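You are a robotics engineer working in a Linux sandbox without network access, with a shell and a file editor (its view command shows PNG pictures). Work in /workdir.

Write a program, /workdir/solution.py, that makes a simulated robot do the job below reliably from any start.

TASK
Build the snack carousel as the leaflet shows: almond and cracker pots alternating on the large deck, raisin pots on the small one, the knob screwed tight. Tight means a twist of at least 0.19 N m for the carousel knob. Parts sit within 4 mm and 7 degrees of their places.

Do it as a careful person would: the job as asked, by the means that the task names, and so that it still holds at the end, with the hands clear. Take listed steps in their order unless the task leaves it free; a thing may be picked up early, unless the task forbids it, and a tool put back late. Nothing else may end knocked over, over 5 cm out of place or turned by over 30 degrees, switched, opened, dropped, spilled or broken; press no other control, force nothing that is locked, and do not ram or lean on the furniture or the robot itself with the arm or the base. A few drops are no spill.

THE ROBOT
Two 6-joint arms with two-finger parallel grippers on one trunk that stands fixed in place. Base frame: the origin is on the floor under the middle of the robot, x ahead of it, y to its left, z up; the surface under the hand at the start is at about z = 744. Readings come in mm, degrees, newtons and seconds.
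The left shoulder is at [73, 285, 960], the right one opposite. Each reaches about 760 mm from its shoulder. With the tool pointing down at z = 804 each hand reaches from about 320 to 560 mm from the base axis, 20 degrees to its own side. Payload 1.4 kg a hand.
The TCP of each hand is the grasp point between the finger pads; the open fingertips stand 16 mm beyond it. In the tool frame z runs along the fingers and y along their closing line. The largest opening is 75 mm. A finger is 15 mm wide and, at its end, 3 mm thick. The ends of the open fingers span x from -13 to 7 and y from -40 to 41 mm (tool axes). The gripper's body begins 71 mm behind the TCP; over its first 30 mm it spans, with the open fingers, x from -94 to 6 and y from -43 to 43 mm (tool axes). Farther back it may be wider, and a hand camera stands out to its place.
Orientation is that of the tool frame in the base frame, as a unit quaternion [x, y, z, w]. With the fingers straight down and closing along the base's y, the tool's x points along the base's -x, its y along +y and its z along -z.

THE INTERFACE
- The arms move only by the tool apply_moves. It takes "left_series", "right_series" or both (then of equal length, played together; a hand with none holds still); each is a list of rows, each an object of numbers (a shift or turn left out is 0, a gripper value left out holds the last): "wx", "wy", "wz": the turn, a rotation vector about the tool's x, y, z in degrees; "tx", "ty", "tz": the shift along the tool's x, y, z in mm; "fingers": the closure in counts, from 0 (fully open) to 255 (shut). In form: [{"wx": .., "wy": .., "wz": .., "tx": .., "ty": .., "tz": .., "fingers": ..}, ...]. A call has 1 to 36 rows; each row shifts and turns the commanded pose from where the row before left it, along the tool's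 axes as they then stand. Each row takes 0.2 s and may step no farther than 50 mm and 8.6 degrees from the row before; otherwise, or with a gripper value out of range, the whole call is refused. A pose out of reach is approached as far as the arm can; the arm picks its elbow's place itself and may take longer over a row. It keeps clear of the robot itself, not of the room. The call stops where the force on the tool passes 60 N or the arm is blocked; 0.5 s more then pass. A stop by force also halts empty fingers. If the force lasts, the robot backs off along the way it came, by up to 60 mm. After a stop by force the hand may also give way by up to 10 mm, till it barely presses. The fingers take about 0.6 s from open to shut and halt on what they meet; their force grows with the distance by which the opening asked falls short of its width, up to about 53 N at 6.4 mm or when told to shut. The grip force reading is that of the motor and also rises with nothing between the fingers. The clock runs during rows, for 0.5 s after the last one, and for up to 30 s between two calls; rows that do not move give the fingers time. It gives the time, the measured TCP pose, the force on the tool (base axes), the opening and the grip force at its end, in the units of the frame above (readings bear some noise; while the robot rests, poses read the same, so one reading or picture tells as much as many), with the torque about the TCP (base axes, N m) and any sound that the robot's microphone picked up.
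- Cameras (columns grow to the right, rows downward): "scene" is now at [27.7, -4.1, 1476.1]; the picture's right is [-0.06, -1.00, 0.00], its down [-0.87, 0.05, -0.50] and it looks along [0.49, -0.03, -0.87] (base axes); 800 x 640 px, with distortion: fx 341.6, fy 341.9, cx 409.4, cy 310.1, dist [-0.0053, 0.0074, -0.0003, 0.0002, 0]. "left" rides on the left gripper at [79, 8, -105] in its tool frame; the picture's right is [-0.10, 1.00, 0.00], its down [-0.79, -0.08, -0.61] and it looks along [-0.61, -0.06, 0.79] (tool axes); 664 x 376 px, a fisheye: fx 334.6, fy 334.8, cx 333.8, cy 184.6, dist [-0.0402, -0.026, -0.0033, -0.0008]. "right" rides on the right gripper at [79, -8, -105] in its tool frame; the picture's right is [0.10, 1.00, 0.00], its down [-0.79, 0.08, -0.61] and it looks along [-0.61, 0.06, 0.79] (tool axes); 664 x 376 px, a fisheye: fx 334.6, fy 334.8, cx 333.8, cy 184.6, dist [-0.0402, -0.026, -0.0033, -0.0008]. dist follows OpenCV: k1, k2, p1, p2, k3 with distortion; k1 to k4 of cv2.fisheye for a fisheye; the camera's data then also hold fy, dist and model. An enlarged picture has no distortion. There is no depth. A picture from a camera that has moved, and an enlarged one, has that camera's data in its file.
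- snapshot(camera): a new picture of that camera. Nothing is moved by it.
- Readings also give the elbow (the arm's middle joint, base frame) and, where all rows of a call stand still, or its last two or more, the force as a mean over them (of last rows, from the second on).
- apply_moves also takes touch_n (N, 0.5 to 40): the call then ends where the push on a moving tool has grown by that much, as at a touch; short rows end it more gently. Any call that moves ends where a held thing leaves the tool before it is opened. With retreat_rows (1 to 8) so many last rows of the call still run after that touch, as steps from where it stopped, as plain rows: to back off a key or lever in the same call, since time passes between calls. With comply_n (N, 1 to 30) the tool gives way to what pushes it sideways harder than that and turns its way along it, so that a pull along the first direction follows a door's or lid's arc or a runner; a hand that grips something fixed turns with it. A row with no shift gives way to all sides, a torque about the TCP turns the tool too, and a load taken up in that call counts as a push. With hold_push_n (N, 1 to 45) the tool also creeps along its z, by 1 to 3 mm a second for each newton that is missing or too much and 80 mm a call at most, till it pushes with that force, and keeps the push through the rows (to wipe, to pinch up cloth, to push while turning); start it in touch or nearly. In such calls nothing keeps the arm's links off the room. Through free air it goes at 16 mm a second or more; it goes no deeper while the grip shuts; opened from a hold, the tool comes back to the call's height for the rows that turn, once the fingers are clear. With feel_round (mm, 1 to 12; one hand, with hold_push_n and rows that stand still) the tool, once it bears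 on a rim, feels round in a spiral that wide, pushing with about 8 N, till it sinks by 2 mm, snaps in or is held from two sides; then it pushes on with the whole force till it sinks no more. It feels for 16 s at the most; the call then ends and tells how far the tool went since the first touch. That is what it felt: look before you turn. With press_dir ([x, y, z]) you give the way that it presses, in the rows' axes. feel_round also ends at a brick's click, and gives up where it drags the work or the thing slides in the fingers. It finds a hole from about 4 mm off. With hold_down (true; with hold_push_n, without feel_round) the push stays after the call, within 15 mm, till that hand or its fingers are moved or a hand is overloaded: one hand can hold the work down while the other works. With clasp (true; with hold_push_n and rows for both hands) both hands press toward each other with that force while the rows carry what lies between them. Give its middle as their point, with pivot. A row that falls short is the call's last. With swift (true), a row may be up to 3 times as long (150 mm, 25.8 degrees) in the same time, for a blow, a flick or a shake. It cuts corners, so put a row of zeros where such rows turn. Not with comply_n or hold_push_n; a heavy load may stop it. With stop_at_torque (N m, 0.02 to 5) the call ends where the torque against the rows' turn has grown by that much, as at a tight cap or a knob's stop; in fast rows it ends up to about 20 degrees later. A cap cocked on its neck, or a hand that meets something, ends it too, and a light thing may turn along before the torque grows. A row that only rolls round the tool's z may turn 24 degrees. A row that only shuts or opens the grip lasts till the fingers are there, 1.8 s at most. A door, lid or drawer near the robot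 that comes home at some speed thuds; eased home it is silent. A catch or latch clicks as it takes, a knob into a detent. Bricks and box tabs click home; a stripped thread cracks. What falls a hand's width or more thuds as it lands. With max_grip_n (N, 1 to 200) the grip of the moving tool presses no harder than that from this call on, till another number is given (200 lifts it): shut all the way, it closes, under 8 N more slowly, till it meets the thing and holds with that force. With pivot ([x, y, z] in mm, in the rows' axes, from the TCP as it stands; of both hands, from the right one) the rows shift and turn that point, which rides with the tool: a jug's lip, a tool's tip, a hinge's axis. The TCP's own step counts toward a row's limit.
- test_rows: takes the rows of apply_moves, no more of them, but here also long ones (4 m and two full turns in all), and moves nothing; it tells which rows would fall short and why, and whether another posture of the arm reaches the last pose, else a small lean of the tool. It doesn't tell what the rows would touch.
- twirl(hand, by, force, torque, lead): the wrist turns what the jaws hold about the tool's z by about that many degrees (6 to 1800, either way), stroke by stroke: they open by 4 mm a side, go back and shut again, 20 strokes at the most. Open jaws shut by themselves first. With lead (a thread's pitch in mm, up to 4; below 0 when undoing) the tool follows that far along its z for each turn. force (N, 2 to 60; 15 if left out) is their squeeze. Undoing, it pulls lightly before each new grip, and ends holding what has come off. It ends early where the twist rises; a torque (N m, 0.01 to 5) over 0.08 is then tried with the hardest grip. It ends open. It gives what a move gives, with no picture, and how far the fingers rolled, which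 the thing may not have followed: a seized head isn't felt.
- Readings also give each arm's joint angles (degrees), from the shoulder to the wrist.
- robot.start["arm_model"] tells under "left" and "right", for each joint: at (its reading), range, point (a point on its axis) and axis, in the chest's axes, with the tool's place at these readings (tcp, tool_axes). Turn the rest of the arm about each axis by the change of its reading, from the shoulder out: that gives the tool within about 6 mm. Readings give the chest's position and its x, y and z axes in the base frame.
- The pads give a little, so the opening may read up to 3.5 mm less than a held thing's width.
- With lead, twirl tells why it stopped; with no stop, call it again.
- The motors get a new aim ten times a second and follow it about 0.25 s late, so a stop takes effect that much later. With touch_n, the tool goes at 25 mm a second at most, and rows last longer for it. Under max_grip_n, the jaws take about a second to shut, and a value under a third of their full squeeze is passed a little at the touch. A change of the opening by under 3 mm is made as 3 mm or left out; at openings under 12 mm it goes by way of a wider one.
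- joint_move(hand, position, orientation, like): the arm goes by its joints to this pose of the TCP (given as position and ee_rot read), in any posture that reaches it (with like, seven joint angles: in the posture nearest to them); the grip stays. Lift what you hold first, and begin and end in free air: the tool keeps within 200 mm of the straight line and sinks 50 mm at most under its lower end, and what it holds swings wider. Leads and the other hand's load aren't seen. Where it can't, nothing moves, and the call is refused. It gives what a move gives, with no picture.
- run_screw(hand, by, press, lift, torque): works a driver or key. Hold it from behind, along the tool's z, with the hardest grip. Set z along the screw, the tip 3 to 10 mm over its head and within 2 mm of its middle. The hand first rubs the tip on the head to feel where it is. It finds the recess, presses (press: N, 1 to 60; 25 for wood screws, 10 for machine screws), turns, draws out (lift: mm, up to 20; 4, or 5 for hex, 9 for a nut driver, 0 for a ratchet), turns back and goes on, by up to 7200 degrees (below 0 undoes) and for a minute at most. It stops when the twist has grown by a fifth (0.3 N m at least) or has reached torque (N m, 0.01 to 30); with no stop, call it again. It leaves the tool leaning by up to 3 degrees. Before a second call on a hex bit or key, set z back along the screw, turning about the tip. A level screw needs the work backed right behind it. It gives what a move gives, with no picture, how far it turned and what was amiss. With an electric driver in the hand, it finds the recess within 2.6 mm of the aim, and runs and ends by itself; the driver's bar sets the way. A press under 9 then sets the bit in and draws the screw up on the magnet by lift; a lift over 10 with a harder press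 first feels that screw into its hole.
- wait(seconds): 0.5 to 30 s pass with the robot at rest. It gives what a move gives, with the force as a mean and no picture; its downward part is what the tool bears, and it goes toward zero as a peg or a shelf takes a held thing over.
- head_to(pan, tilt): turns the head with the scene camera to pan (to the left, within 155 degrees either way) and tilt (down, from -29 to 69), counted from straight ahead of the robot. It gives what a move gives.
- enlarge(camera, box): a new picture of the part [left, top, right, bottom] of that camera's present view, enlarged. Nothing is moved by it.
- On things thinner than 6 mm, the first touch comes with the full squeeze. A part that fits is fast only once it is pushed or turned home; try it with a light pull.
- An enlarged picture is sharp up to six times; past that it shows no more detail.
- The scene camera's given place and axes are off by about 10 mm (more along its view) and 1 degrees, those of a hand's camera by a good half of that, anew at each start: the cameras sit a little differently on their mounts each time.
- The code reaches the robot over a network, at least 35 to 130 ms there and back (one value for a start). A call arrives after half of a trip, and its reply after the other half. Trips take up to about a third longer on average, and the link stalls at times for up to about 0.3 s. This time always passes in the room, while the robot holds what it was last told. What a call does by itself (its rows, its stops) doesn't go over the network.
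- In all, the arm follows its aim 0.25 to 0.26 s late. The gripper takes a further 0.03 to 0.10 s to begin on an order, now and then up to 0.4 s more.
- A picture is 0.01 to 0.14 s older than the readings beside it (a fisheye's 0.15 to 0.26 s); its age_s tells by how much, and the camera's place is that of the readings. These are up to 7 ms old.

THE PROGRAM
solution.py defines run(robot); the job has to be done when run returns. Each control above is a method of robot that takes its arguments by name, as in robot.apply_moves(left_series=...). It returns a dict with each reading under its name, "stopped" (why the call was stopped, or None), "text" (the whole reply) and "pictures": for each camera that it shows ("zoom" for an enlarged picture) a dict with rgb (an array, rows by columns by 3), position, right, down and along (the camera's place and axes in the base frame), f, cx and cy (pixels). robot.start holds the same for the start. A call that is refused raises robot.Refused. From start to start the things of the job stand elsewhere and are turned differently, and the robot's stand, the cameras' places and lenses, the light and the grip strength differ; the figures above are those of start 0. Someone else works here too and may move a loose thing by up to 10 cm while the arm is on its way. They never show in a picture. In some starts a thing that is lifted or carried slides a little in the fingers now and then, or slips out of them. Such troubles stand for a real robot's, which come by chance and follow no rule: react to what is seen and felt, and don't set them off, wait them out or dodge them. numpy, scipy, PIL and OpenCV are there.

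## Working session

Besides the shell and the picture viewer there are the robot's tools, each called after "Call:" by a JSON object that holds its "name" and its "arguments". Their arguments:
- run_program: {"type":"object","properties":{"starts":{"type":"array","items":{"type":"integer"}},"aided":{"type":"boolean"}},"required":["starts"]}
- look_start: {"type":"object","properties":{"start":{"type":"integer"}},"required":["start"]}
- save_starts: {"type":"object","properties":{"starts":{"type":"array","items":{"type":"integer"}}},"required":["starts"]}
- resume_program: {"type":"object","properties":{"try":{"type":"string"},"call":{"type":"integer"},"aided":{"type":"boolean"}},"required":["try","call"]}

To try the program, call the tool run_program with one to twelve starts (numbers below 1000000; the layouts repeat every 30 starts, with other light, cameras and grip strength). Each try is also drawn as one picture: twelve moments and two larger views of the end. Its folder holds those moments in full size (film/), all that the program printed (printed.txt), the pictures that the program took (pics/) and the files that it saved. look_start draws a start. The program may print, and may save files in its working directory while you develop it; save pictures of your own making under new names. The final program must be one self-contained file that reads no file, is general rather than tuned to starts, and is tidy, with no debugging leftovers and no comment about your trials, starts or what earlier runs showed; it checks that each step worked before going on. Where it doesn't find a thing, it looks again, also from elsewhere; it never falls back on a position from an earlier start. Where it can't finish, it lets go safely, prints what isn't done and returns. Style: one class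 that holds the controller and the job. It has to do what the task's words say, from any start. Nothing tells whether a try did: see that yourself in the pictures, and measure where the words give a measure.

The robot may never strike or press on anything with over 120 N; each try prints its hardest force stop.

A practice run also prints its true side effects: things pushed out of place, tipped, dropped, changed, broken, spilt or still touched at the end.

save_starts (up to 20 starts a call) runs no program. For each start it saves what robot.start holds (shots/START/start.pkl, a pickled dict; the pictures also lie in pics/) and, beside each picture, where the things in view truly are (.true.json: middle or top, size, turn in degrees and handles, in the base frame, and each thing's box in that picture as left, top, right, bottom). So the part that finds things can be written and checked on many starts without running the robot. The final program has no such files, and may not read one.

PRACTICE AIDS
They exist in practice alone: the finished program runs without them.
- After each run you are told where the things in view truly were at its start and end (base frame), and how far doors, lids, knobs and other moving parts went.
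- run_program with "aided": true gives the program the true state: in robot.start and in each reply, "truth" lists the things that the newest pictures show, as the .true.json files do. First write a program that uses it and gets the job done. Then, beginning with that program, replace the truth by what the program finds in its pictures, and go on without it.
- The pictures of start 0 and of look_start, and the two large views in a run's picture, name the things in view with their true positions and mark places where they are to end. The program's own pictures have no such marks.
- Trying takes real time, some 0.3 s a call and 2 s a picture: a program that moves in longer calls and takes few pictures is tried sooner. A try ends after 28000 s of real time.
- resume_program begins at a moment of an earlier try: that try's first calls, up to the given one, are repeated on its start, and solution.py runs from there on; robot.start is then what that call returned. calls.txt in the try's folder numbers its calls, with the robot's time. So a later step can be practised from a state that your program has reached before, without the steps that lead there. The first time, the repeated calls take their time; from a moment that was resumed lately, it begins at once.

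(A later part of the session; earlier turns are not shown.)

Call:
{"name": "run_program", "arguments": {"starts": [121,128,129,131,132,133,134,135]}}

```text
start 121: the program ran to its end; ended at 1558 s after 763 calls; force stops 0; side effects: none; picture: runs/028_start121/film.png
truly, at the start (base frame, mm): thrust bearing middle [376.0, -144.0, 756.0], turned -131.0 degrees; large deck middle [452.0, 207.0, 769.0], turned 175.0 degrees; almond pot middle [583.0, -126.0, 776.0], turned 36.0 degrees; cracker pot middle [546.0, -255.0, 780.0], turned -151.0 degrees; almond pot middle [524.0, -410.0, 780.0], turned 116.0 degrees; cracker pot middle [360.0, -293.0, 780.0], turned 79.0 degrees; almond pot middle [463.0, -249.0, 780.0], turned -124.0 degrees; cracker pot middle [469.0, -171.0, 780.0], turned -164.0 degrees; long spacer middle [334.0, -225.0, 752.0], turned 88.0 degrees; small deck middle [460.0, 469.0, 767.0], turned -39.0 degrees; raisin pot middle [518.0, -489.0, 773.0], turned 156.0 degrees; raisin pot middle [511.0, -326.0, 773.0], turned 4.0 degrees; raisin pot middle [452.0, -405.0, 773.0], turned -44.0 degrees; short spacer middle [481.0, -106.0, 750.0], turned 177.0 degrees; brass collar middle [344.0, -439.0, 755.0], turned 122.0 degrees; carousel knob middle [402.0, -486.0, 770.0], turned 7.0 degrees
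truly, at the end (base frame, mm): large deck middle [495.0, -6.0, 794.0], turned 80.0 degrees; almond pot middle [519.0, -71.0, 813.0], turned 81.0 degrees; cracker pot middle [450.0, -60.0, 813.0], turned -85.0 degrees; almond pot middle [425.0, 7.0, 813.0], turned 161.0 degrees; cracker pot middle [471.0, 59.0, 813.0], turned -92.0 degrees; small deck middle [495.0, -6.0, 870.0], turned 75.0 degrees; raisin pot middle [460.0, -43.0, 884.0], turned -103.0 degrees; raisin pot middle [482.0, 41.0, 884.0], turned -170.0 degrees; raisin pot middle [544.0, -18.0, 884.0], turned -56.0 degrees; short spacer middle [495.0, -6.0, 897.0], turned 123.0 degrees; brass collar middle [495.0, -6.0, 910.0], turned 8.0 degrees; carousel knob middle [495.0, -6.0, 937.0], turned -21.0 degrees
664 0.7222270921749318
The carousel is built and its knob is tight.
                                                                                                                                                                                                                                                                                                                                                                                                                                                                                                                                                                                                                                                                                                                                                                                                                                                                                                                                                                                                                                                                                                                                                                                                                                                                                                                                                                                                                                                                                                                                                                                                        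                                                                                                                                                                                                                                                                                                                                                                                                                                                                                                                                                                                                                                                                                                                                                                                                                                                                                        
END t 1557.3 real 2744 cpu 205

start 128: the program ran to its end; ended at 1582 s after 821 calls; force stops 0; side effects: none; picture: runs/028_start128/film.png
truly, at the start (base frame, mm): thrust bearing middle [414.0, -60.0, 758.0], turned -134.0 degrees; large deck middle [452.0, 326.0, 774.0], turned -84.0 degrees; almond pot middle [619.0, -12.0, 768.0], turned -1.0 degrees; cracker pot middle [594.0, -163.0, 783.0], turned 41.0 degrees; almond pot middle [593.0, -366.0, 783.0], turned 17.0 degrees; cracker pot middle [667.0, -232.0, 768.0], turned 97.0 degrees; almond pot middle [525.0, -165.0, 783.0], turned -119.0 degrees; cracker pot middle [523.0, -90.0, 783.0], turned -159.0 degrees; long spacer middle [440.0, -300.0, 774.0], turned 41.0 degrees; small deck middle [454.0, 555.0, 772.0], turned -156.0 degrees; raisin pot middle [597.0, -446.0, 772.0], turned -42.0 degrees; raisin pot middle [499.0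, -300.0, 776.0], turned 180.0 degrees; raisin pot middle [431.0, -367.0, 776.0], turned -151.0 degrees; short spacer middle [458.0, -242.0, 763.0], turned -89.0 degrees; brass collar middle [403.0, -233.0, 750.0], turned 117.0 degrees; carousel knob middle [413.0, -455.0, 765.0], turned 113.0 degrees
truly, at the end (base frame, mm): large deck middle [541.0, 76.0, 797.0], turned -6.0 degrees; almond pot middle [479.0, 50.0, 815.0], turned -7.0 degrees; cracker pot middle [488.0, 117.0, 815.0], turned 8.0 degrees; almond pot middle [549.0, 142.0, 815.0], turned -38.0 degrees; cracker pot middle [534.0, 11.0, 815.0], turned -110.0 degrees; almond pot middle [595.0, 38.0, 815.0], turned 32.0 degrees; small deck middle [542.0, 76.0, 870.0], turned -126.0 degrees; raisin pot middle [503.0, 106.0, 883.0], turned 66.0 degrees; raisin pot middle [586.0, 95.0, 883.0], turned -85.0 degrees; raisin pot middle [537.0, 29.0, 883.0], turned -162.0 degrees; short spacer middle [542.0, 76.0, 895.0], turned -86.0 degrees; brass collar middle [542.0, 76.0, 908.0], turned 111.0 degrees; carousel knob middle [541.0, 76.0, 933.0], turned 36.0 degrees
403 0.7518734650090312
The carousel is built and its knob is tight.
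                                                                                                                                                                                                                                                                                                                                                                                                                                                                                                                                                                                                                                                                                                                                                                                                                                                                                                                                                                                                                                                                                                                                                                                                                                                                                                                                                                                                                                                                                                                                                                                                                                                                                                                                                                                                                                                                                                                                                                                                                                                                                                                                                                                                                                                                                                                                                                                                                                                                                                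
END t 1581.4 real 2778 cpu 191

start 129: the program ran to its end; ended at 1530 s after 790 calls; force stops 0; side effects: none; picture: runs/028_start129/film.png
truly, at the start (base frame, mm): thrust bearing middle [422.0, -216.0, 754.0], turned -59.0 degrees; large deck middle [413.0, 263.0, 767.0], turned -72.0 degrees; almond pot middle [595.0, -145.0, 779.0], turned 59.0 degrees; cracker pot middle [576.0, -229.0, 779.0], turned 85.0 degrees; almond pot middle [579.0, -401.0, 779.0], turned 124.0 degrees; cracker pot middle [573.0, -319.0, 779.0], turned 84.0 degrees; almond pot middle [492.0, -241.0, 779.0], turned -116.0 degrees; cracker pot middle [486.0, -159.0, 779.0], turned -156.0 degrees; long spacer middle [424.0, -88.0, 750.0], turned 9.0 degrees; small deck middle [482.0, 478.0, 765.0], turned -4.0 degrees; raisin pot middle [567.0, -515.0, 772.0], turned -97.0 degrees; raisin pot middle [497.0, -324.0, 772.0], turned -76.0 degrees; raisin pot middle [503.0, -406.0, 772.0], turned -36.0 degrees; short spacer middle [447.0, -314.0, 757.0], turned 8.0 degrees; brass collar middle [414.0, -423.0, 752.0], turned -83.0 degrees; carousel knob middle [483.0, -516.0, 768.0], turned 53.0 degrees
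truly, at the end (base frame, mm): large deck middle [484.0, 6.0, 794.0], turned 2.0 degrees; almond pot middle [421.0, -32.0, 814.0], turned 89.0 degrees; cracker pot middle [420.0, 42.0, 814.0], turned 94.0 degrees; almond pot middle [484.0, 80.0, 814.0], turned 97.0 degrees; cracker pot middle [486.0, -69.0, 814.0], turned -152.0 degrees; almond pot middle [549.0, -29.0, 814.0], turned -95.0 degrees; small deck middle [485.0, 5.0, 874.0], turned 126.0 degrees; raisin pot middle [489.0, -47.0, 889.0], turned -17.0 degrees; raisin pot middle [527.0, 36.0, 889.0], turned -122.0 degrees; raisin pot middle [435.0, 27.0, 889.0], turned -13.0 degrees; short spacer middle [485.0, 6.0, 902.0], turned 72.0 degrees; brass collar middle [485.0, 6.0, 916.0], turned 2.0 degrees; carousel knob middle [485.0, 6.0, 944.0], turned -127.0 degrees
4732 0.789139724755059
The carousel is built and its knob is tight.
                                                                                                                                                                                                                                                                                                                                                                                                                                                                                                                                                                                                                                                                                                                                                                                                                                                                                                                                                                                                                                                                                                                                                                                                                                                                                                                                                                                                                                                                                                                                                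                                                                                                                                                                                                                                                                                                                                                                                                                                                                                                                                                                                                                                                                                                                                                                                                                                                                                                                                                
END t 1529.5 real 2669 cpu 209

start 131: the program ran to its end; ended at 1603 s after 850 calls; force stops 0; side effects: none; picture: runs/028_start131/film.png
truly, at the start (base frame, mm): thrust bearing middle [389.0, -122.0, 757.0], turned -29.0 degrees; large deck middle [512.0, 223.0, 773.0], turned -89.0 degrees; almond pot middle [552.0, -153.0, 785.0], turned 140.0 degrees; cracker pot middle [554.0, -247.0, 785.0], turned -22.0 degrees; almond pot middle [573.0, -449.0, 781.0], turned -168.0 degrees; cracker pot middle [614.0, -322.0, 769.0], turned -94.0 degrees; almond pot middle [465.0, -261.0, 785.0], turned -125.0 degrees; cracker pot middle [475.0, -146.0, 785.0], turned -166.0 degrees; long spacer middle [392.0, -278.0, 774.0], turned -91.0 degrees; small deck middle [579.0, 456.0, 771.0], turned 101.0 degrees; raisin pot middle [595.0,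 -528.0, 765.0], turned -91.0 degrees; raisin pot middle [458.0, -340.0, 777.0], turned -85.0 degrees; raisin pot middle [489.0, -455.0, 777.0], turned 11.0 degrees; short spacer middle [363.0, -334.0, 763.0], turned -123.0 degrees; brass collar middle [346.0, -274.0, 755.0], turned -123.0 degrees; carousel knob middle [377.0, -515.0, 774.0], turned 111.0 degrees
truly, at the end (base frame, mm): large deck middle [512.0, -3.0, 799.0], turned -1.0 degrees; almond pot middle [514.0, 68.0, 818.0], turned -151.0 degrees; cracker pot middle [453.0, 34.0, 818.0], turned 125.0 degrees; almond pot middle [450.0, -36.0, 818.0], turned -99.0 degrees; cracker pot middle [512.0, -74.0, 818.0], turned -99.0 degrees; almond pot middle [572.0, -39.0, 818.0], turned 77.0 degrees; cracker pot middle [574.0, 31.0, 818.0], turned -147.0 degrees; small deck middle [513.0, -3.0, 876.0], turned 116.0 degrees; raisin pot middle [472.0, 25.0, 890.0], turned 52.0 degrees; raisin pot middle [507.0, -53.0, 890.0], turned 10.0 degrees; raisin pot middle [557.0, 19.0, 890.0], turned -102.0 degrees; short spacer middle [512.0, -2.0, 902.0], turned 9.0 degrees; brass collar middle [512.0, -2.0, 916.0], turned -107.0 degrees; carousel knob middle [512.0, -2.0, 943.0], turned 81.0 degrees
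973 0.7780059902019213
The carousel is built and its knob is tight.
                                                                                                                                                                                                                                                                                                                                                                                                                                                                                                                                                                                                                                                                                                                                                                                                                                                                                                                                                                                                                                                                                                                                                                                                                                                                                                                                                                                                                                                                                                                                                                                                                                                                                                                                                                                                                                                                                                                                                                                                                                                                                                                                                                                                                                                                                                                                                                                                                            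                                                                    
END t 1602.5 real 2793 cpu 200

start 132: the program ran to its end; ended at 1775 s after 950 calls; force stops 0; side effects: none; picture: runs/028_start132/film.png
truly, at the start (base frame, mm): thrust bearing middle [345.0, -146.0, 753.0], turned -139.0 degrees; large deck middle [444.0, 191.0, 769.0], turned 10.0 degrees; almond pot middle [522.0, -175.0, 780.0], turned 169.0 degrees; cracker pot middle [576.0, -281.0, 765.0], turned 86.0 degrees; almond pot middle [499.0, -433.0, 780.0], turned 118.0 degrees; cracker pot middle [501.0, -355.0, 780.0], turned 78.0 degrees; almond pot middle [432.0, -275.0, 780.0], turned -122.0 degrees; cracker pot middle [434.0, -197.0, 780.0], turned -162.0 degrees; long spacer middle [335.0, -264.0, 770.0], turned 0.0 degrees; small deck middle [421.0, 427.0, 767.0], turned 87.0 degrees; raisin pot middle [484.0, -527.0, 773.0], turned 52.0 degrees; raisin pot middle [410.0, -375.0, 773.0], turned -72.0 degrees; raisin pot middle [352.0, -587.0, 761.0], turned 177.0 degrees; short spacer middle [376.0, -218.0, 759.0], turned -144.0 degrees; brass collar middle [314.0, -375.0, 751.0], turned -120.0 degrees; carousel knob middle [417.0, -442.0, 770.0], turned 168.0 degrees
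truly, at the end (base frame, mm): large deck middle [456.0, -35.0, 794.0], turned 123.0 degrees; almond pot middle [515.0, 3.0, 813.0], turned -174.0 degrees; cracker pot middle [396.0, -72.0, 813.0], turned -141.0 degrees; almond pot middle [459.0, -103.0, 813.0], turned 31.0 degrees; cracker pot middle [452.0, 35.0, 813.0], turned -163.0 degrees; almond pot middle [394.0, -3.0, 813.0], turned 58.0 degrees; cracker pot middle [517.0, -67.0, 813.0], turned -142.0 degrees; small deck middle [456.0, -35.0, 870.0], turned 62.0 degrees; raisin pot middle [500.0, -58.0, 884.0], turned 160.0 degrees; raisin pot middle [454.0, 15.0, 884.0], turned 85.0 degrees; raisin pot middle [413.0, -61.0, 884.0], turned 26.0 degrees; short spacer middle [456.0, -35.0, 896.0], turned -85.0 degrees; brass collar middle [456.0, -35.0, 910.0], turned 63.0 degrees; carousel knob middle [456.0, -34.0, 936.0], turned 166.0 degrees
607 0.7098994350744684
The carousel is built and its knob is tight.
                                                                                                                                                                                                                                                                                                                                                                                                                                                                                                                                                                                                                                                                                                                                                                                                                                                                                                                                                                                                                                                                                                                                                                                                                                                                                                                                                                                                                                                                   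                                                                                                                                                                                                                                                                                                                                                                                                                                                                                                                                                                                                                                                                                                                                                                                                                                                                                                                                                                                                                             
END t 1774.5 real 3172 cpu 225

start 133: the program ran to its end; ended at 1489 s after 790 calls; force stops 0; side effects: none; picture: runs/028_start133/film.png
truly, at the start (base frame, mm): thrust bearing middle [416.0, -134.0, 753.0], turned -91.0 degrees; large deck middle [517.0, 300.0, 766.0], turned -80.0 degrees; almond pot middle [577.0, -68.0, 773.0], turned 85.0 degrees; cracker pot middle [595.0, -224.0, 778.0], turned -175.0 degrees; almond pot middle [501.0, -380.0, 778.0], turned 49.0 degrees; cracker pot middle [589.0, -303.0, 778.0], turned -92.0 degrees; almond pot middle [489.0, -216.0, 778.0], turned -121.0 degrees; cracker pot middle [488.0, -127.0, 778.0], turned 92.0 degrees; long spacer middle [623.0, -193.0, 749.0], turned 71.0 degrees; small deck middle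 [461.0, 499.0, 763.0], turned 2.0 degrees; raisin pot middle [442.0, -544.0, 758.0], turned -179.0 degrees; raisin pot middle [488.0, -296.0, 771.0], turned -81.0 degrees; raisin pot middle [333.0, -217.0, 758.0], turned 91.0 degrees; short spacer middle [391.0, -298.0, 756.0], turned -63.0 degrees; brass collar middle [403.0, -432.0, 752.0], turned 152.0 degrees; carousel knob middle [540.0, -486.0, 768.0], turned -35.0 degrees
truly, at the end (base frame, mm): large deck middle [517.0, 31.0, 792.0], turned -32.0 degrees; almond pot middle [554.0, 93.0, 812.0], turned -84.0 degrees; cracker pot middle [482.0, 95.0, 812.0], turned 157.0 degrees; almond pot middle [445.0, 34.0, 812.0], turned -119.0 degrees; cracker pot middle [479.0, -30.0, 812.0], turned -56.0 degrees; almond pot middle [551.0, -32.0, 812.0], turned 55.0 degrees; small deck middle [517.0, 31.0, 871.0], turned -32.0 degrees; raisin pot middle [492.0, 77.0, 885.0], turned -67.0 degrees; raisin pot middle [489.0, -11.0, 885.0], turned 36.0 degrees; raisin pot middle [568.0, 30.0, 885.0], turned 59.0 degrees; short spacer middle [518.0, 31.0, 897.0], turned -84.0 degrees; brass collar middle [517.0, 31.0, 912.0], turned -108.0 degrees; carousel knob middle [518.0, 30.0, 939.0], turned 5.0 degrees
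0.2  0.9 -0.2] gap 3.1
The carousel is built and its knob is tight.
                                                                                                                                                                                                                                                                                                                                                                                                                                                                                                                                                                                                                                                                                                                                                                                                                                                                                                                                                                                                                                                                                                                                                                                                                                                                                                                                                                                                                                                                                                                                                                                                                                                                                                                                                                                                                                                                                                                                                                                                                                                                                                                                                                                                                                                                                                                                                                                                                            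                                                                    
END t 1489.0 real 2580 cpu 183

start 134: the program ran to its end; ended at 1954 s after 1012 calls; force stops 0; side effects: none; picture: runs/028_start134/film.png
truly, at the start (base frame, mm): thrust bearing middle [370.0, -71.0, 760.0], turned 41.0 degrees; large deck middle [399.0, 263.0, 776.0], turned -1.0 degrees; almond pot middle [376.0, -327.0, 787.0], turned -14.0 degrees; cracker pot middle [581.0, -196.0, 783.0], turned 173.0 degrees; almond pot middle [550.0, -374.0, 787.0], turned -88.0 degrees; cracker pot middle [510.0, -57.0, 779.0], turned 3.0 degrees; almond pot middle [412.0, -180.0, 787.0], turned 68.0 degrees; cracker pot middle [551.0, -276.0, 787.0], turned -10.0 degrees; long spacer middle [569.0, -141.0, 769.0], turned 123.0 degrees; small deck middle [522.0, 521.0, 774.0], turned -170.0 degrees; raisin pot middle [537.0, -454.0, 781.0], turned 161.0 degrees; raisin pot middle [455.0, -276.0, 781.0], turned -79.0 degrees; raisin pot middle [399.0, -512.0, 769.0], turned -173.0 degrees; short spacer middle [445.0, -103.0, 767.0], turned -94.0 degrees; brass collar middle [340.0, -391.0, 758.0], turned 123.0 degrees; carousel knob middle [422.0, -407.0, 778.0], turned -96.0 degrees
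truly, at the end (base frame, mm): large deck middle [476.0, 65.0, 801.0], turned -102.0 degrees; cracker pot middle [430.0, 16.0, 820.0], turned -148.0 degrees; almond pot middle [497.0, 1.0, 820.0], turned -153.0 degrees; cracker pot middle [455.0, 130.0, 820.0], turned 81.0 degrees; almond pot middle [410.0, 81.0, 820.0], turned -45.0 degrees; small deck middle [476.0, 66.0, 875.0], turned -44.0 degrees; raisin pot middle [522.0, 55.0, 889.0], turned -107.0 degrees; raisin pot middle [462.0, 113.0, 889.0], turned 85.0 degrees; raisin pot middle [443.0, 32.0, 889.0], turned -140.0 degrees; short spacer middle [476.0, 66.0, 901.0], turned -178.0 degrees; brass collar middle [475.0, 66.0, 914.0], turned 150.0 degrees; carousel knob middle [476.0, 65.0, 941.0], turned 25.0 degrees
381 0.8454406607880945
The carousel is built and its knob is tight.
                                                                                                                                                                                                                                                                                                                                                                                                                                                                                                                                                                                                                                                                                                                                                                                                                                                                                                                                                                                                                                                                                                                                                                                                                                                                                                                                                                                                                                                                                                                                                                                                    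                                                                                                                                                                                                                                                                                                                                                                                                                                                                                                                                                                                                                                                                                                                                                                                                                                                                                            
END t 1953.7 real 3678 cpu 270

start 135: the program ran to its end; ended at 1381 s after 724 calls; force stops 0; side effects: none; picture: runs/028_start135/film.png
truly, at the start (base frame, mm): thrust bearing middle [393.0, -286.0, 756.0], turned -6.0 degrees; large deck middle [498.0, 210.0, 768.0], turned 89.0 degrees; almond pot middle [536.0, -250.0, 778.0], turned -2.0 degrees; cracker pot middle [533.0, -324.0, 778.0], turned 38.0 degrees; almond pot middle [542.0, -565.0, 778.0], turned 101.0 degrees; cracker pot middle [530.0, -398.0, 778.0], turned 78.0 degrees; almond pot middle [465.0, -321.0, 778.0], turned -122.0 degrees; cracker pot middle [468.0, -248.0, 778.0], turned -162.0 degrees; long spacer middle [584.0, -167.0, 760.0], turned -141.0 degrees; small deck middle [396.0, 412.0, 766.0], turned -6.0 degrees; raisin pot middle [410.0, -594.0, 767.0], turned -6.0 degrees; raisin pot middle [373.0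, -154.0, 763.0], turned -121.0 degrees; raisin pot middle [459.0, -469.0, 772.0], turned -42.0 degrees; short spacer middle [398.0, -377.0, 758.0], turned 143.0 degrees; brass collar middle [389.0, -501.0, 754.0], turned 123.0 degrees; carousel knob middle [519.0, -492.0, 769.0], turned -23.0 degrees
truly, at the end (base frame, mm): large deck middle [484.0, -57.0, 792.0], turned 36.0 degrees; almond pot middle [419.0, -64.0, 810.0], turned -57.0 degrees; almond pot middle [524.0, -112.0, 810.0], turned -149.0 degrees; cracker pot middle [458.0, -118.0, 810.0], turned 133.0 degrees; almond pot middle [512.0, 4.0, 810.0], turned 103.0 degrees; cracker pot middle [445.0, -3.0, 810.0], turned 116.0 degrees; small deck middle [485.0, -56.0, 864.0], turned -147.0 degrees; raisin pot middle [463.0, -99.0, 877.0], turned 132.0 degrees; raisin pot middle [460.0, -17.0, 877.0], turned 30.0 degrees; raisin pot middle [532.0, -54.0, 877.0], turned 69.0 degrees; short spacer middle [485.0, -56.0, 888.0], turned 146.0 degrees; brass collar middle [485.0, -57.0, 901.0], turned 44.0 degrees; carousel knob middle [485.0, -57.0, 926.0], turned 92.0 degrees
594 0.6686157952336491
The carousel is built and its knob is tight.
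                                                                                                                                                                                                                                                                                                                                                                                                                                                                                                                                                                                                                                                                                                                                                                                                                                                                                                                                                                                                                                                                                                                                                                                                                                                                                                                                                                                                                                                                                                                                                                                                                                                                                                                                                                                                                                                                                                                                                                                                                                                                                                                                                                                                                                                                                                                                                                                                                                                                                                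
END t 1380.3 real 2445 cpu 165
```

```bash
cd /workdir && ls && grep -nE "Trouble|Not done|!!|lost|Traceback" runs/028_start*/printed.txt | head -50; wc -l src/*.py
```

```text
a.txt
armfit.py
ba.py
bench.py
bigs.py
body.pkl
body.py
body2.pkl
body2.py
body3.py
chk.py
cmdlog.py
cols.pkl
cols.py
data.py
dev.py
e1.py
ed.py
ekftest.py
feet.pkl
fin.py
fin2.py
findtest.py
fingerfit.py
fitall.py
fits.pkl
fits2.pkl
fits3.pkl
fits4.pkl
ft
jl.py
lg.sh
m.png
m2.png
mass.py
mk
mk.py
mks.sh
mock.py
mock2.py
mont.py
mounts.pkl
ms.py
off.py
path.py
pics
plot.py
rd.py
rep.py
runs
shots
show.py
solution.py
src
src_bak24
src_bak27
start0
stats.py
sup.py
sup2.py
t.py
t2.py
t83.py
tk.py
truths.py
runs/028_start121/printed.txt:290:   !! call 744 stopped in row 13 (right hand): the torque grew by the amount asked; the commanded pose is [224.6, 345.8, 1174.8] [493.6, -2.0, 959.9] 1539.7
runs/028_start128/printed.txt:303:   !! call 802 stopped in row 6 (left hand): the torque grew by the amount asked; the commanded pose is n [540.6, 74.4, 941.3] [212.0, -342.4, 1167.1] 1564.3
runs/028_start129/printed.txt:78:Trouble (pot): the fingers missed the almond pot
runs/028_start129/printed.txt:300:   !! call 771 stopped in row 27 (right hand): the torque grew by the amount asked; the commanded pose is [203.3, 347.3, 1155.6] [481.9, 9.6, 958.1] 1511.7
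runs/028_start131/printed.txt:184:   !! call 461 stopped in row 7 (right hand): the held thing left the tool; the commanded pose is now the [219.2, 339.5, 1166.7] [457.2, -233.0, 819.5] 888.4
runs/028_start131/printed.txt:185:Trouble (pot): stopped in row 7 (right hand): the held thing left the tool; the commanded pose is now the measured one
runs/028_start131/printed.txt:308:   !! call 831 stopped in row 25 (left hand): the torque grew by the amount asked; the commanded pose is  [507.9, -1.5, 955.0] [219.3, -344.7, 1167.2] 1584.8
runs/028_start132/printed.txt:162:   !! call 389 stopped in row 5 (left hand): the held thing left the tool; the commanded pose is now the  [425.2, 426.3, 824.0] [228.3, -341.3, 1172.0] 791.0
runs/028_start132/printed.txt:163:Trouble (small deck): stopped in row 5 (left hand): the held thing left the tool; the commanded pose is now the measured one
runs/028_start132/printed.txt:235:   lost short spacer [ 363.9 -223.9  757.7]
runs/028_start132/printed.txt:236:Trouble (short spacer): something is not where it was
runs/028_start132/printed.txt:287:Trouble (knob): the knob did not go onto the stud
runs/028_start132/printed.txt:341:   !! call 919 stopped in row 30 (right hand): the torque grew by the amount asked; the commanded pose is [223.3, 357.2, 1170.1] [450.9, -24.4, 949.5] 1740.5
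runs/028_start132/printed.txt:344:   !! call 936 stopped in row 3 (right hand): the torque grew by the amount asked; the commanded pose is  [223.3, 357.2, 1170.1] [458.1, -28.4, 946.9] 1760.2
runs/028_start133/printed.txt:294:   !! call 771 stopped in row 4 (left hand): the torque grew by the amount asked; the commanded pose is n [521.0, 34.0, 938.1] [210.8, -345.1, 1165.8] 1471.2
runs/028_start134/printed.txt:46:Trouble (bearing): the bearing does not sit at its place
runs/028_start134/printed.txt:310:Trouble (tightening): the fingers missed the knob
runs/028_start134/printed.txt:316:Trouble (tightening): the knob is not on the post
runs/028_start134/printed.txt:326:Trouble (knob): the knob is not on the post
runs/028_start134/printed.txt:371:   !! call 993 stopped in row 3 (left hand): the torque grew by the amount asked; the commanded pose is n [469.7, 61.3, 945.6] [219.6, -348.5, 1163.5] 1937.1
runs/028_start135/printed.txt:272:   !! call 705 stopped in row 2 (right hand): the torque grew by the amount asked; the commanded pose is  [230.1, 346.8, 1169.6] [489.0, -62.3, 937.8] 1362.2
   307 src/a_kin.py
   211 src/b_shapes.py
   251 src/c_view.py
   142 src/d_estimate.py
   323 src/e_plan.py
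   192 src/f_find.py
   305 src/g_room.py
   710 src/w_job.py
    15 src/x1.py
    11 src/x10.py
    20 src/x11.py
    21 src/x2.py
    26 src/x3.py
    32 src/x4.py
    18 src/x5.py
    72 src/x6.py
     1 src/x7.py
    14 src/x8.py
     2 src/x9.py
     2 src/x_19.py
    33 src/x_common.py
    51 src/x_rec.py
    24 src/x_view.py
  2783 total
```

```bash
cd /workdir && sed -n 280,380p runs/028_start134/printed.txt | cut -c1-220; echo ------; sed -n 275,350p runs/028_start132/printed.txt | cut -c1-220
```

```text
STEP collar 0 call 690 t 1355.8
 plan right collar [ 342. -396.  749.] tilt 20 lean -30 hold 3 cost 5.8 take 4.6 stops 0 seat
   see 694 + collar 0.90/1.00 [ 0.5 -1.5  0.1] 
  closed 27.5/28.0 [-0.   0.3 -0.6]
   see 705 + raisin pot 0.87/0.93 [-0.2 -0.  -0.7] 
   see 708 + raisin pot 0.87/0.94 [-0.   0.1  0. ] 
   see 702 + foot 0.64/0.15 [-1.2 -0.2 -0.2] 
   hold 705+0.68/0.7 708+0.84/0.5 702+0.93/0.7 [ 0.4  0.2 -1.3] [-0.3  1.7 -0. ]
   peck [-0.6 -0.5] [-1.6  0.1 -6.8]
   peck [-0.3 -0.3] [ 0.9 -0.3 -8.3]
   slide [ 0.4 -0.4 -0.5] [-2.8 -3.1 -1.5]
   see 719 + foot 0.63/0.07 [ 0.7 -0.7 -0.3] 
   sits 0.87 off 0.4 tilt 0.0
STEP knob 0 call 719 t 1407.0
 plan right knob [ 424. -409.  769.] tilt 0 lean -35 hold 0 cost 4.0 take 3.4 stops 0 seat
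   see 723 + knob 0.90/1.00 [ 1.3 -1.5 -0. ] 
  closed 36.2/37.2 [-0.4 -0.3 -0.5]
   see 734 + raisin pot 0.88/0.93 [-0.5 -0.3 -0.1] 
   see 737 + raisin pot 0.86/0.94 [ 0.1  0.6 -0. ] 
   see 731 + foot 0.54/0.08 [-0.7  0.7  0.4] 
   hold 734+0.81/0.5 737+0.88/0.6 731+0.79/0.6 [ 0.9  0.1 -1.9] [ 0.   0.2 -0. ]
   peck [-3.9  3.9] [-0.3  6.7  0.7]
   peck [-0.4 -0.4] [ 0.4 -0.4 -2.4]
   first 37.49915476159512 82.5
   sank [ 1.   1.1 -0.3] [-0.2  0.2  0. ] [-1.2 -1.3 -0.3]
STEP None 0 call 751 t 1462.3
   strokes left 150.0 34.999999999999986
   knob 755 0.85 [ 1.4  0.6 -0.6] gap 10.4
   knob 758 0.85 [-2.6  0.4 -0.7] gap 9.7
   knob 761 0.49 [ 1.3 -1.8  0.7] gap 10.4
Trouble (tightening): the fingers missed the knob
STEP None 1 call 763 t 1484.9
   turned by 34 0.3020023707015139 0.6481316574921355
   turned by 34 0.3259676663625003 0.7548941519940306
   strokes left 150.0 40.00000000000001
   knob 772 0.84 [-0.9 -0.6  0.5] gap 11.3
Trouble (tightening): the knob is not on the post
STEP knob 2 call 775 t 1505.6
   see 784 + raisin pot 0.84/0.73 [ 0.7 -0.4 -0.1] low 0.44 raisin pot
   see 787 + raisin pot 0.85/0.84 [ 0.2 -0.1  0. ] 
   see 790 + raisin pot 0.86/0.94 [-0.1  0.2 -0.1] 
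   see 793 + raisin pot 0.85/0.80 [0.3 0.1 0.3] 
   see 796 + raisin pot 0.86/0.94 [-0.  -0.1 -0.2] 
  on post knob 0.9219916626567506
   strokes left 150.0 40.00000000000001
   knob 800 0.86 [-0.1 -0.9 -0.2] gap 11.2
Trouble (knob): the knob is not on the post
STEP knob 3 call 803 t 1549.8
   see 813 + raisin pot 0.85/0.57 [-0.3  0.4 -0. ] 
   see 816 + raisin pot 0.89/0.52 [ 0.2 -0.5 -0.3] 
   see 819 + raisin pot 0.88/0.94 [0.7 0.3 0.5] 
   see 822 + raisin pot 0.75/0.26 [-1.   0.5 -0.2] 
   see 825 + raisin pot 0.89/0.94 [ 1.3 -0.6 -0. ] low 0.54 raisin pot
  on post knob 0.892196178258169
   strokes left 150.0 40.00000000000001
   knob 829 0.86 [ 0.3 -0.7 -0. ] gap 11.1
   knob 832 0.83 [-2.6  0.9 -0.8] gap 10.3
   knob 835 0.68 [3.1 1.2 1.2] gap 11.5
   stroke gap 11.5 turned 150 [-1.2 -3.5 -5.9  0.6 -0.8 -2. ] [-28. -77.  -2.] [ 1.  -0.2  7.2] 35.8
   knob 844 0.85 [-0.8  1.8  0.2] gap 11.1
   stroke gap 11.1 turned 150 [ 0.2 -1.6  0.  -0.5  0.   0.2] [ 3. 18.  8.] [-3.  -1.   5.6] 35.6
   stroke gap 10.4 turned 150 [ 0.7 -1.1 -3.2 -0.1 -0.4 -0.9] [-55. -48.   4.] [-5.1  2.6  5.5] 36.0
   knob 859 0.90 [0.1 0.6 0.3] gap 10.2
   knob 862 0.87 [-0.  -0.2  0.1] gap 10.2
   stroke gap 10.2 turned 150 [ 1.  -0.2 -1.9 -0.3 -0.1  0.1] [-11.   3.   3.] [-3.3  1.1  5.1] 36.2
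   knob 871 0.89 [0.3 0.1 0.1] gap 9.7
   stroke gap 9.7 turned 150 [ 0.8  0.4 -1.9  0.1 -0.4 -0.4] [ -1. -26.   4.] [-4.6  0.5  4.9] 35.8
   stroke gap 9.1 turned 150 [ 1.   0.4 -1.3  0.2 -0.2 -0.3] [-13. -16.   7.] [-3.1  1.5  6.3] 35.8
   knob 886 0.88 [ 0.1 -0.1  0.4] gap 8.9
   knob 889 0.89 [-0.2 -0.1 -0.2] gap 8.6
   stroke gap 8.6 turned 150 [ 0.4 -0.4 -3.6  0.2 -0.6 -0.8] [-26. -26.  -1.] [-1.7  1.   5.5] 36.2
   knob 898 0.86 [0.1 0.1 0.1] gap 8.2
   stroke gap 8.2 turned 150 [ 0.6  0.8 -3.1  0.3 -0.  -0.3] [-5. -9.  5.] [-3.8  1.3  5.9] 36.2
   stroke gap 7.5 turned 150 [ 0.5 -0.1 -5.3  0.1 -0.7 -1.4] [-23. -41.   6.] [-7.1  1.9  4.3] 35.6
   knob 913 0.89 [0.1 0.5 0.2] gap 7.1
   knob 916 0.88 [ 0.6 -0.   0.2] gap 7.3
   stroke gap 7.3 turned 150 [-0.1  1.3 -5.6  0.5 -0.5 -1.4] [-15. -56.   6.] [-5.4  2.   4.9] 36.2
   knob 925 0.87 [0.  0.4 0. ] gap 6.7
   stroke gap 6.7 turned 150 [-0.8  0.5 -5.6  0.7 -0.5 -1.2] [-15. -36.   4.] [1.3 0.4 8. ] 36.2
   stroke gap 6.1 turned 150 [-1.6 -0.6 -8.2  0.8 -0.5 -1.7] [-11. -72.   4.] [-5.7  0.4  4.7] 35.6
   knob 940 0.88 [-1.6  0.3  0.4] gap 5.9
   knob 943 0.88 [ 0.4  0.1 -0.1] gap 5.7
   stroke gap 5.7 turned 150 [-0.2  1.  -6.9  0.7 -0.6 -1.7] [-33. -75.   2.] [-6.7  1.7  4.2] 35.6
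   knob 952 0.89 [-0.2  0.6 -0.1] gap 5.0
   stroke gap 5.0 turned 150 [ 0.1  1.5 -7.1  0.9 -0.7 -1.5] [-31. -80.   3.] [-4.9  2.6  6. ] 36.0
   stroke gap 4.4 turned 150 [-0.7 -0.4 -4.8  0.5 -0.7 -1.5] [-36. -63.  -2.] [-4.8  1.3  4.6] 36.2
   knob 968 0.89 [-0.8  0.3  0.3] gap 4.1
   knob 971 0.88 [-0.3 -0.1 -0.1] gap 4.0
   stroke gap 4.0 turned 150 [ 0.1  0.  -3.9  0.1 -0.1 -0.3] [-16. -33.   4.] [-7.3  0.9  5.2] 35.8
   knob 981 0.88 [0.3 0.2 0.2] gap 3.5
   stroke gap 3.5 turned 150 [ 1.6  1.2 -5.1  0.4 -0.5 -0.6] [-24. -48.  18.] [-5.1  2.4  5.4] 35.8
   !! call 993 stopped in row 3 (left hand): the torque grew by the amount asked; the commanded pose is n [469.7, 61.3, 945.6] [219.6, -348.5, 1163.5] 1937.1
      wrench 8 [25. 26. 29. 35. 35. 28. 40. 44.] [-0.7  1.2 -3.4  0.2  0.3  1.7]
   stroke gap 2.9 turned 18 [-0.7  1.2 -3.4  0.2  0.3  1.7] [ -6. -15.  44.] [-0.3 -1.3  6.6] 36.2
   knob 1007 0.84 [1.4 2.8 0.5] gap 3.3
   turned by -4 0.5372206559935822 0.8477718888339862
   turned by -4 0.5713179589403381 0.8454406607880945
The carousel is built and its knob is tight.
                                                                                                                                                                                                                            
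END t 1953.7 real 3678 cpu 270
------
   see 663 + raisin pot 0.89/0.93 [0.1 0.2 0.1] 
   see 657 + foot 0.31/0.08 [-0.5  0.6  0.3] 
   hold 660+0.86/0.6 663+0.82/0.8 657+0.82/0.7 [1.9 0.3 4.5] [-0.1 -2.7 -0. ]
   peck [-3.3  4.4] [-3.1  4.5  0.4]
   peck [-0.5 -0.3] [-0.4  0.9 -2. ]
   peck [-0.5 -0.3] [ 0.1  0.9 -1.5]
   peck [-1.9 -1.3] [-1.2  0.  -0.4]
   peck [-1.6  0.7] [-2.1 -0.1 -0.5]
   peck [ 0.1 -1.7] [-0.8 -1.3 -0.4]
   peck [1.2 0.9] [1.8 2.6 1.8]
   peck [-3.3 -0.5] [-4.6 -1.8  1. ]
   peck [-1.6 -2.9] [-1.6 -3.7  0.5]
Trouble (knob): the knob did not go onto the stud
STEP knob 1 call 707 t 1338.5
   see 716 + raisin pot 0.77/0.94 [-0.  -0.3  0.1] 
   see 719 + raisin pot 0.82/0.93 [-0.3  0.1 -0.2] 
   see 713 + foot 0.47/0.08 [-0.2 -0.5  0.5] low 0.58 collar
   hold 716+0.84/0.7 719+0.84/0.8 713+0.84/0.7 [-0.4 -0.1  0.8] [ 0.5 -4.  -0.1]
   peck [-3.3  4.4] [-3.9  4.4  0.7]
   peck [-0.5 -0.3] [-0.8 -0.2 -0.8]
   peck [-0.5 -0.3] [-1.1 -0.9 -0.6]
   peck [-1.9 -1.3] [-1.4 -1.6  0.2]
   peck [-1.6  0.7] [-1.7  0.3 -0.3]
   peck [ 0.1 -1.7] [-1.2 -1.  -0.6]
   peck [1.2 0.9] [0.9 1.2 1.4]
   peck [-3.3 -0.5] [-1.7 -0.4 -0.7]
   peck [-1.6 -2.9] [ 0.2 -0.6 -2. ]
   first 52.49169889218285 120.0
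   sank [ 0.7 -3.  -0.6] [-0.3  0.2  0.1] [-0.3 -1.5  0.1]
STEP None 0 call 759 t 1409.9
   strokes right 150.0 29.999999999999993
   knob 763 0.82 [ 4.6 -2.6 -0.4] gap 11.0
   knob 766 0.83 [ 0.1 -0.8 -0.1] gap 10.9
   knob 769 0.87 [-0.3 -0.4  0.5] gap 11.4
   stroke gap 11.4 turned 150 [-0.2  2.  -4.2 -0.1  0.2  0.9] [-23.  -6.   3.] [-1.6  0.2  5.3] 36.8
   knob 778 0.89 [-0.   0.2  0. ] gap 10.8
   stroke gap 10.8 turned 150 [-1.   3.  -1.   0.2  0.2  0.7] [-20.  33.   7.] [ 3.5  4.  10.9] 36.6
   stroke gap 10.2 turned 150 [-0.8  2.5 -2.3  0.3  0.4  0.7] [-24.   8.   4.] [0.2 0.8 6.5] 36.8
   knob 793 0.90 [ 1.  -0.8  0.2] gap 9.8
   knob 796 0.89 [-0.6  0.5  0.2] gap 10.0
   stroke gap 10.0 turned 150 [-2.3  4.  -0.8  0.3  0.3  0.8] [-6. 20.  6.] [1.8 2.4 9.1] 36.6
   knob 805 0.89 [-0.2  0.5  0. ] gap 9.4
   stroke gap 9.4 turned 150 [-1.8  3.2 -0.1  0.2  0.5  0.4] [-1. -1.  7.] [-2.  -2.   6.1] 36.6
   stroke gap 8.8 turned 150 [-2.2  3.3 -3.1  0.2  0.8  0. ] [ 13. -35.   7.] [-5.  -5.   4.7] 36.8
   knob 820 0.86 [ 0.3 -0.3 -0. ] gap 8.2
   knob 823 0.89 [-0.1  0.1  0. ] gap 8.2
   stroke gap 8.2 turned 150 [-0.8  2.3 -2.1  0.1  0.3  1. ] [-4.  3.  7.] [-2.4 -2.1  6.1] 36.3
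   knob 832 0.92 [-0.  -0.1  0.1] gap 7.7
   stroke gap 7.7 turned 150 [-1.3  2.5 -2.6  0.7  0.9  0.3] [-3. -3.  6.] [-1.8 -2.1  5.3] 36.6
   stroke gap 7.1 turned 150 [-0.2  1.7 -4.7 -0.   0.3  0.4] [-2.  1. -1.] [-4.1 -4.2  5. ] 36.8
   knob 846 0.89 [ 0.7 -0.3  0.4] gap 6.8
   knob 849 0.88 [-0.6  0.3 -0. ] gap 6.8
   stroke gap 6.8 turned 150 [-1.6  3.  -2.8  0.3  0.6  0.6] [-12.  27.   2.] [-1.7 -1.8  6.3] 36.3
   knob 858 0.91 [-0.1  0.1  0. ] gap 6.2
   stroke gap 6.2 turned 150 [-1.7  3.2 -3.2  0.6  0.6  0.4] [ 4. -3.  0.] [-2.  -1.8  6.3] 36.8
   stroke gap 5.6 turned 150 [-2.3  2.9 -0.9  0.3  0.4  1.4] [-49.  26.   1.] [-0.5  0.   6.7] 36.6
   knob 873 0.87 [ 0.6 -0.8  0.2] gap 5.1
   knob 876 0.90 [-0.7  0.9  0.1] gap 5.2
   stroke gap 5.2 turned 150 [-1.6  3.1 -1.6 -0.1  0.2  1.1] [-19.  28.   6.] [0.2 0.9 7.2] 36.6
   knob 885 0.89 [-0.3  0.6  0.2] gap 4.8
   stroke gap 4.8 turned 150 [-2.1  3.3 -1.2 -0.1  0.   0.7] [-43.  43.  -6.] [ 4.5  4.5 10.2] 36.8
   stroke gap 4.1 turned 150 [ 0.3  1.4 -2.2  0.2  0.4  0.6] [-1. -5.  3.] [-2.5 -1.7  5.8] 36.3
   knob 902 0.89 [ 0.3 -0.2  0.1] gap 3.6
   knob 905 0.89 [ 0.3 -0.6 -0.1] gap 3.6
   stroke gap 3.6 turned 150 [-0.4  1.8 -2.2  0.1  0.3  0.3] [-12.  -4.   5.] [-1.6 -1.8  5. ] 36.8
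   knob 915 0.90 [-0.2  0.2  0.1] gap 3.0
   !! call 919 stopped in row 30 (right hand): the torque grew by the amount asked; the commanded pose is [223.3, 357.2, 1170.1] [450.9, -24.4, 949.5] 1740.5
      wrench 8 [15. 19. 19. 25. 28. 31. 23. 33.] [-2.1  1.9 -2.8 -0.2  1.   1.8]
   stroke gap 3.0 turned 127 [-2.1  1.9 -2.8 -0.2  1.   1.8] [14. -3. 33.] [2.2 0.7 7.2] 36.8
   !! call 936 stopped in row 3 (right hand): the torque grew by the amount asked; the commanded pose is  [223.3, 357.2, 1170.1] [458.1, -28.4, 946.9] 1760.2
      wrench 8 [36. 48. 41.] [-1.4 -1.6 -3.3 -0.5 -0.2  1.7]
   stroke gap 2.5 turned 7 [-1.4 -1.6 -3.3 -0.5 -0.2  1.7] [ 3. 23. 41.] [-1.8 -1.8  6.8] 36.3
   knob 945 0.90 [-2.  -1.   0.4] gap 2.9
   turned by 40 0.2598818100057303 0.7307385353383776
   turned by 40 0.3414989009174607 0.7098994350744684
The carousel is built and its knob is tight.
```

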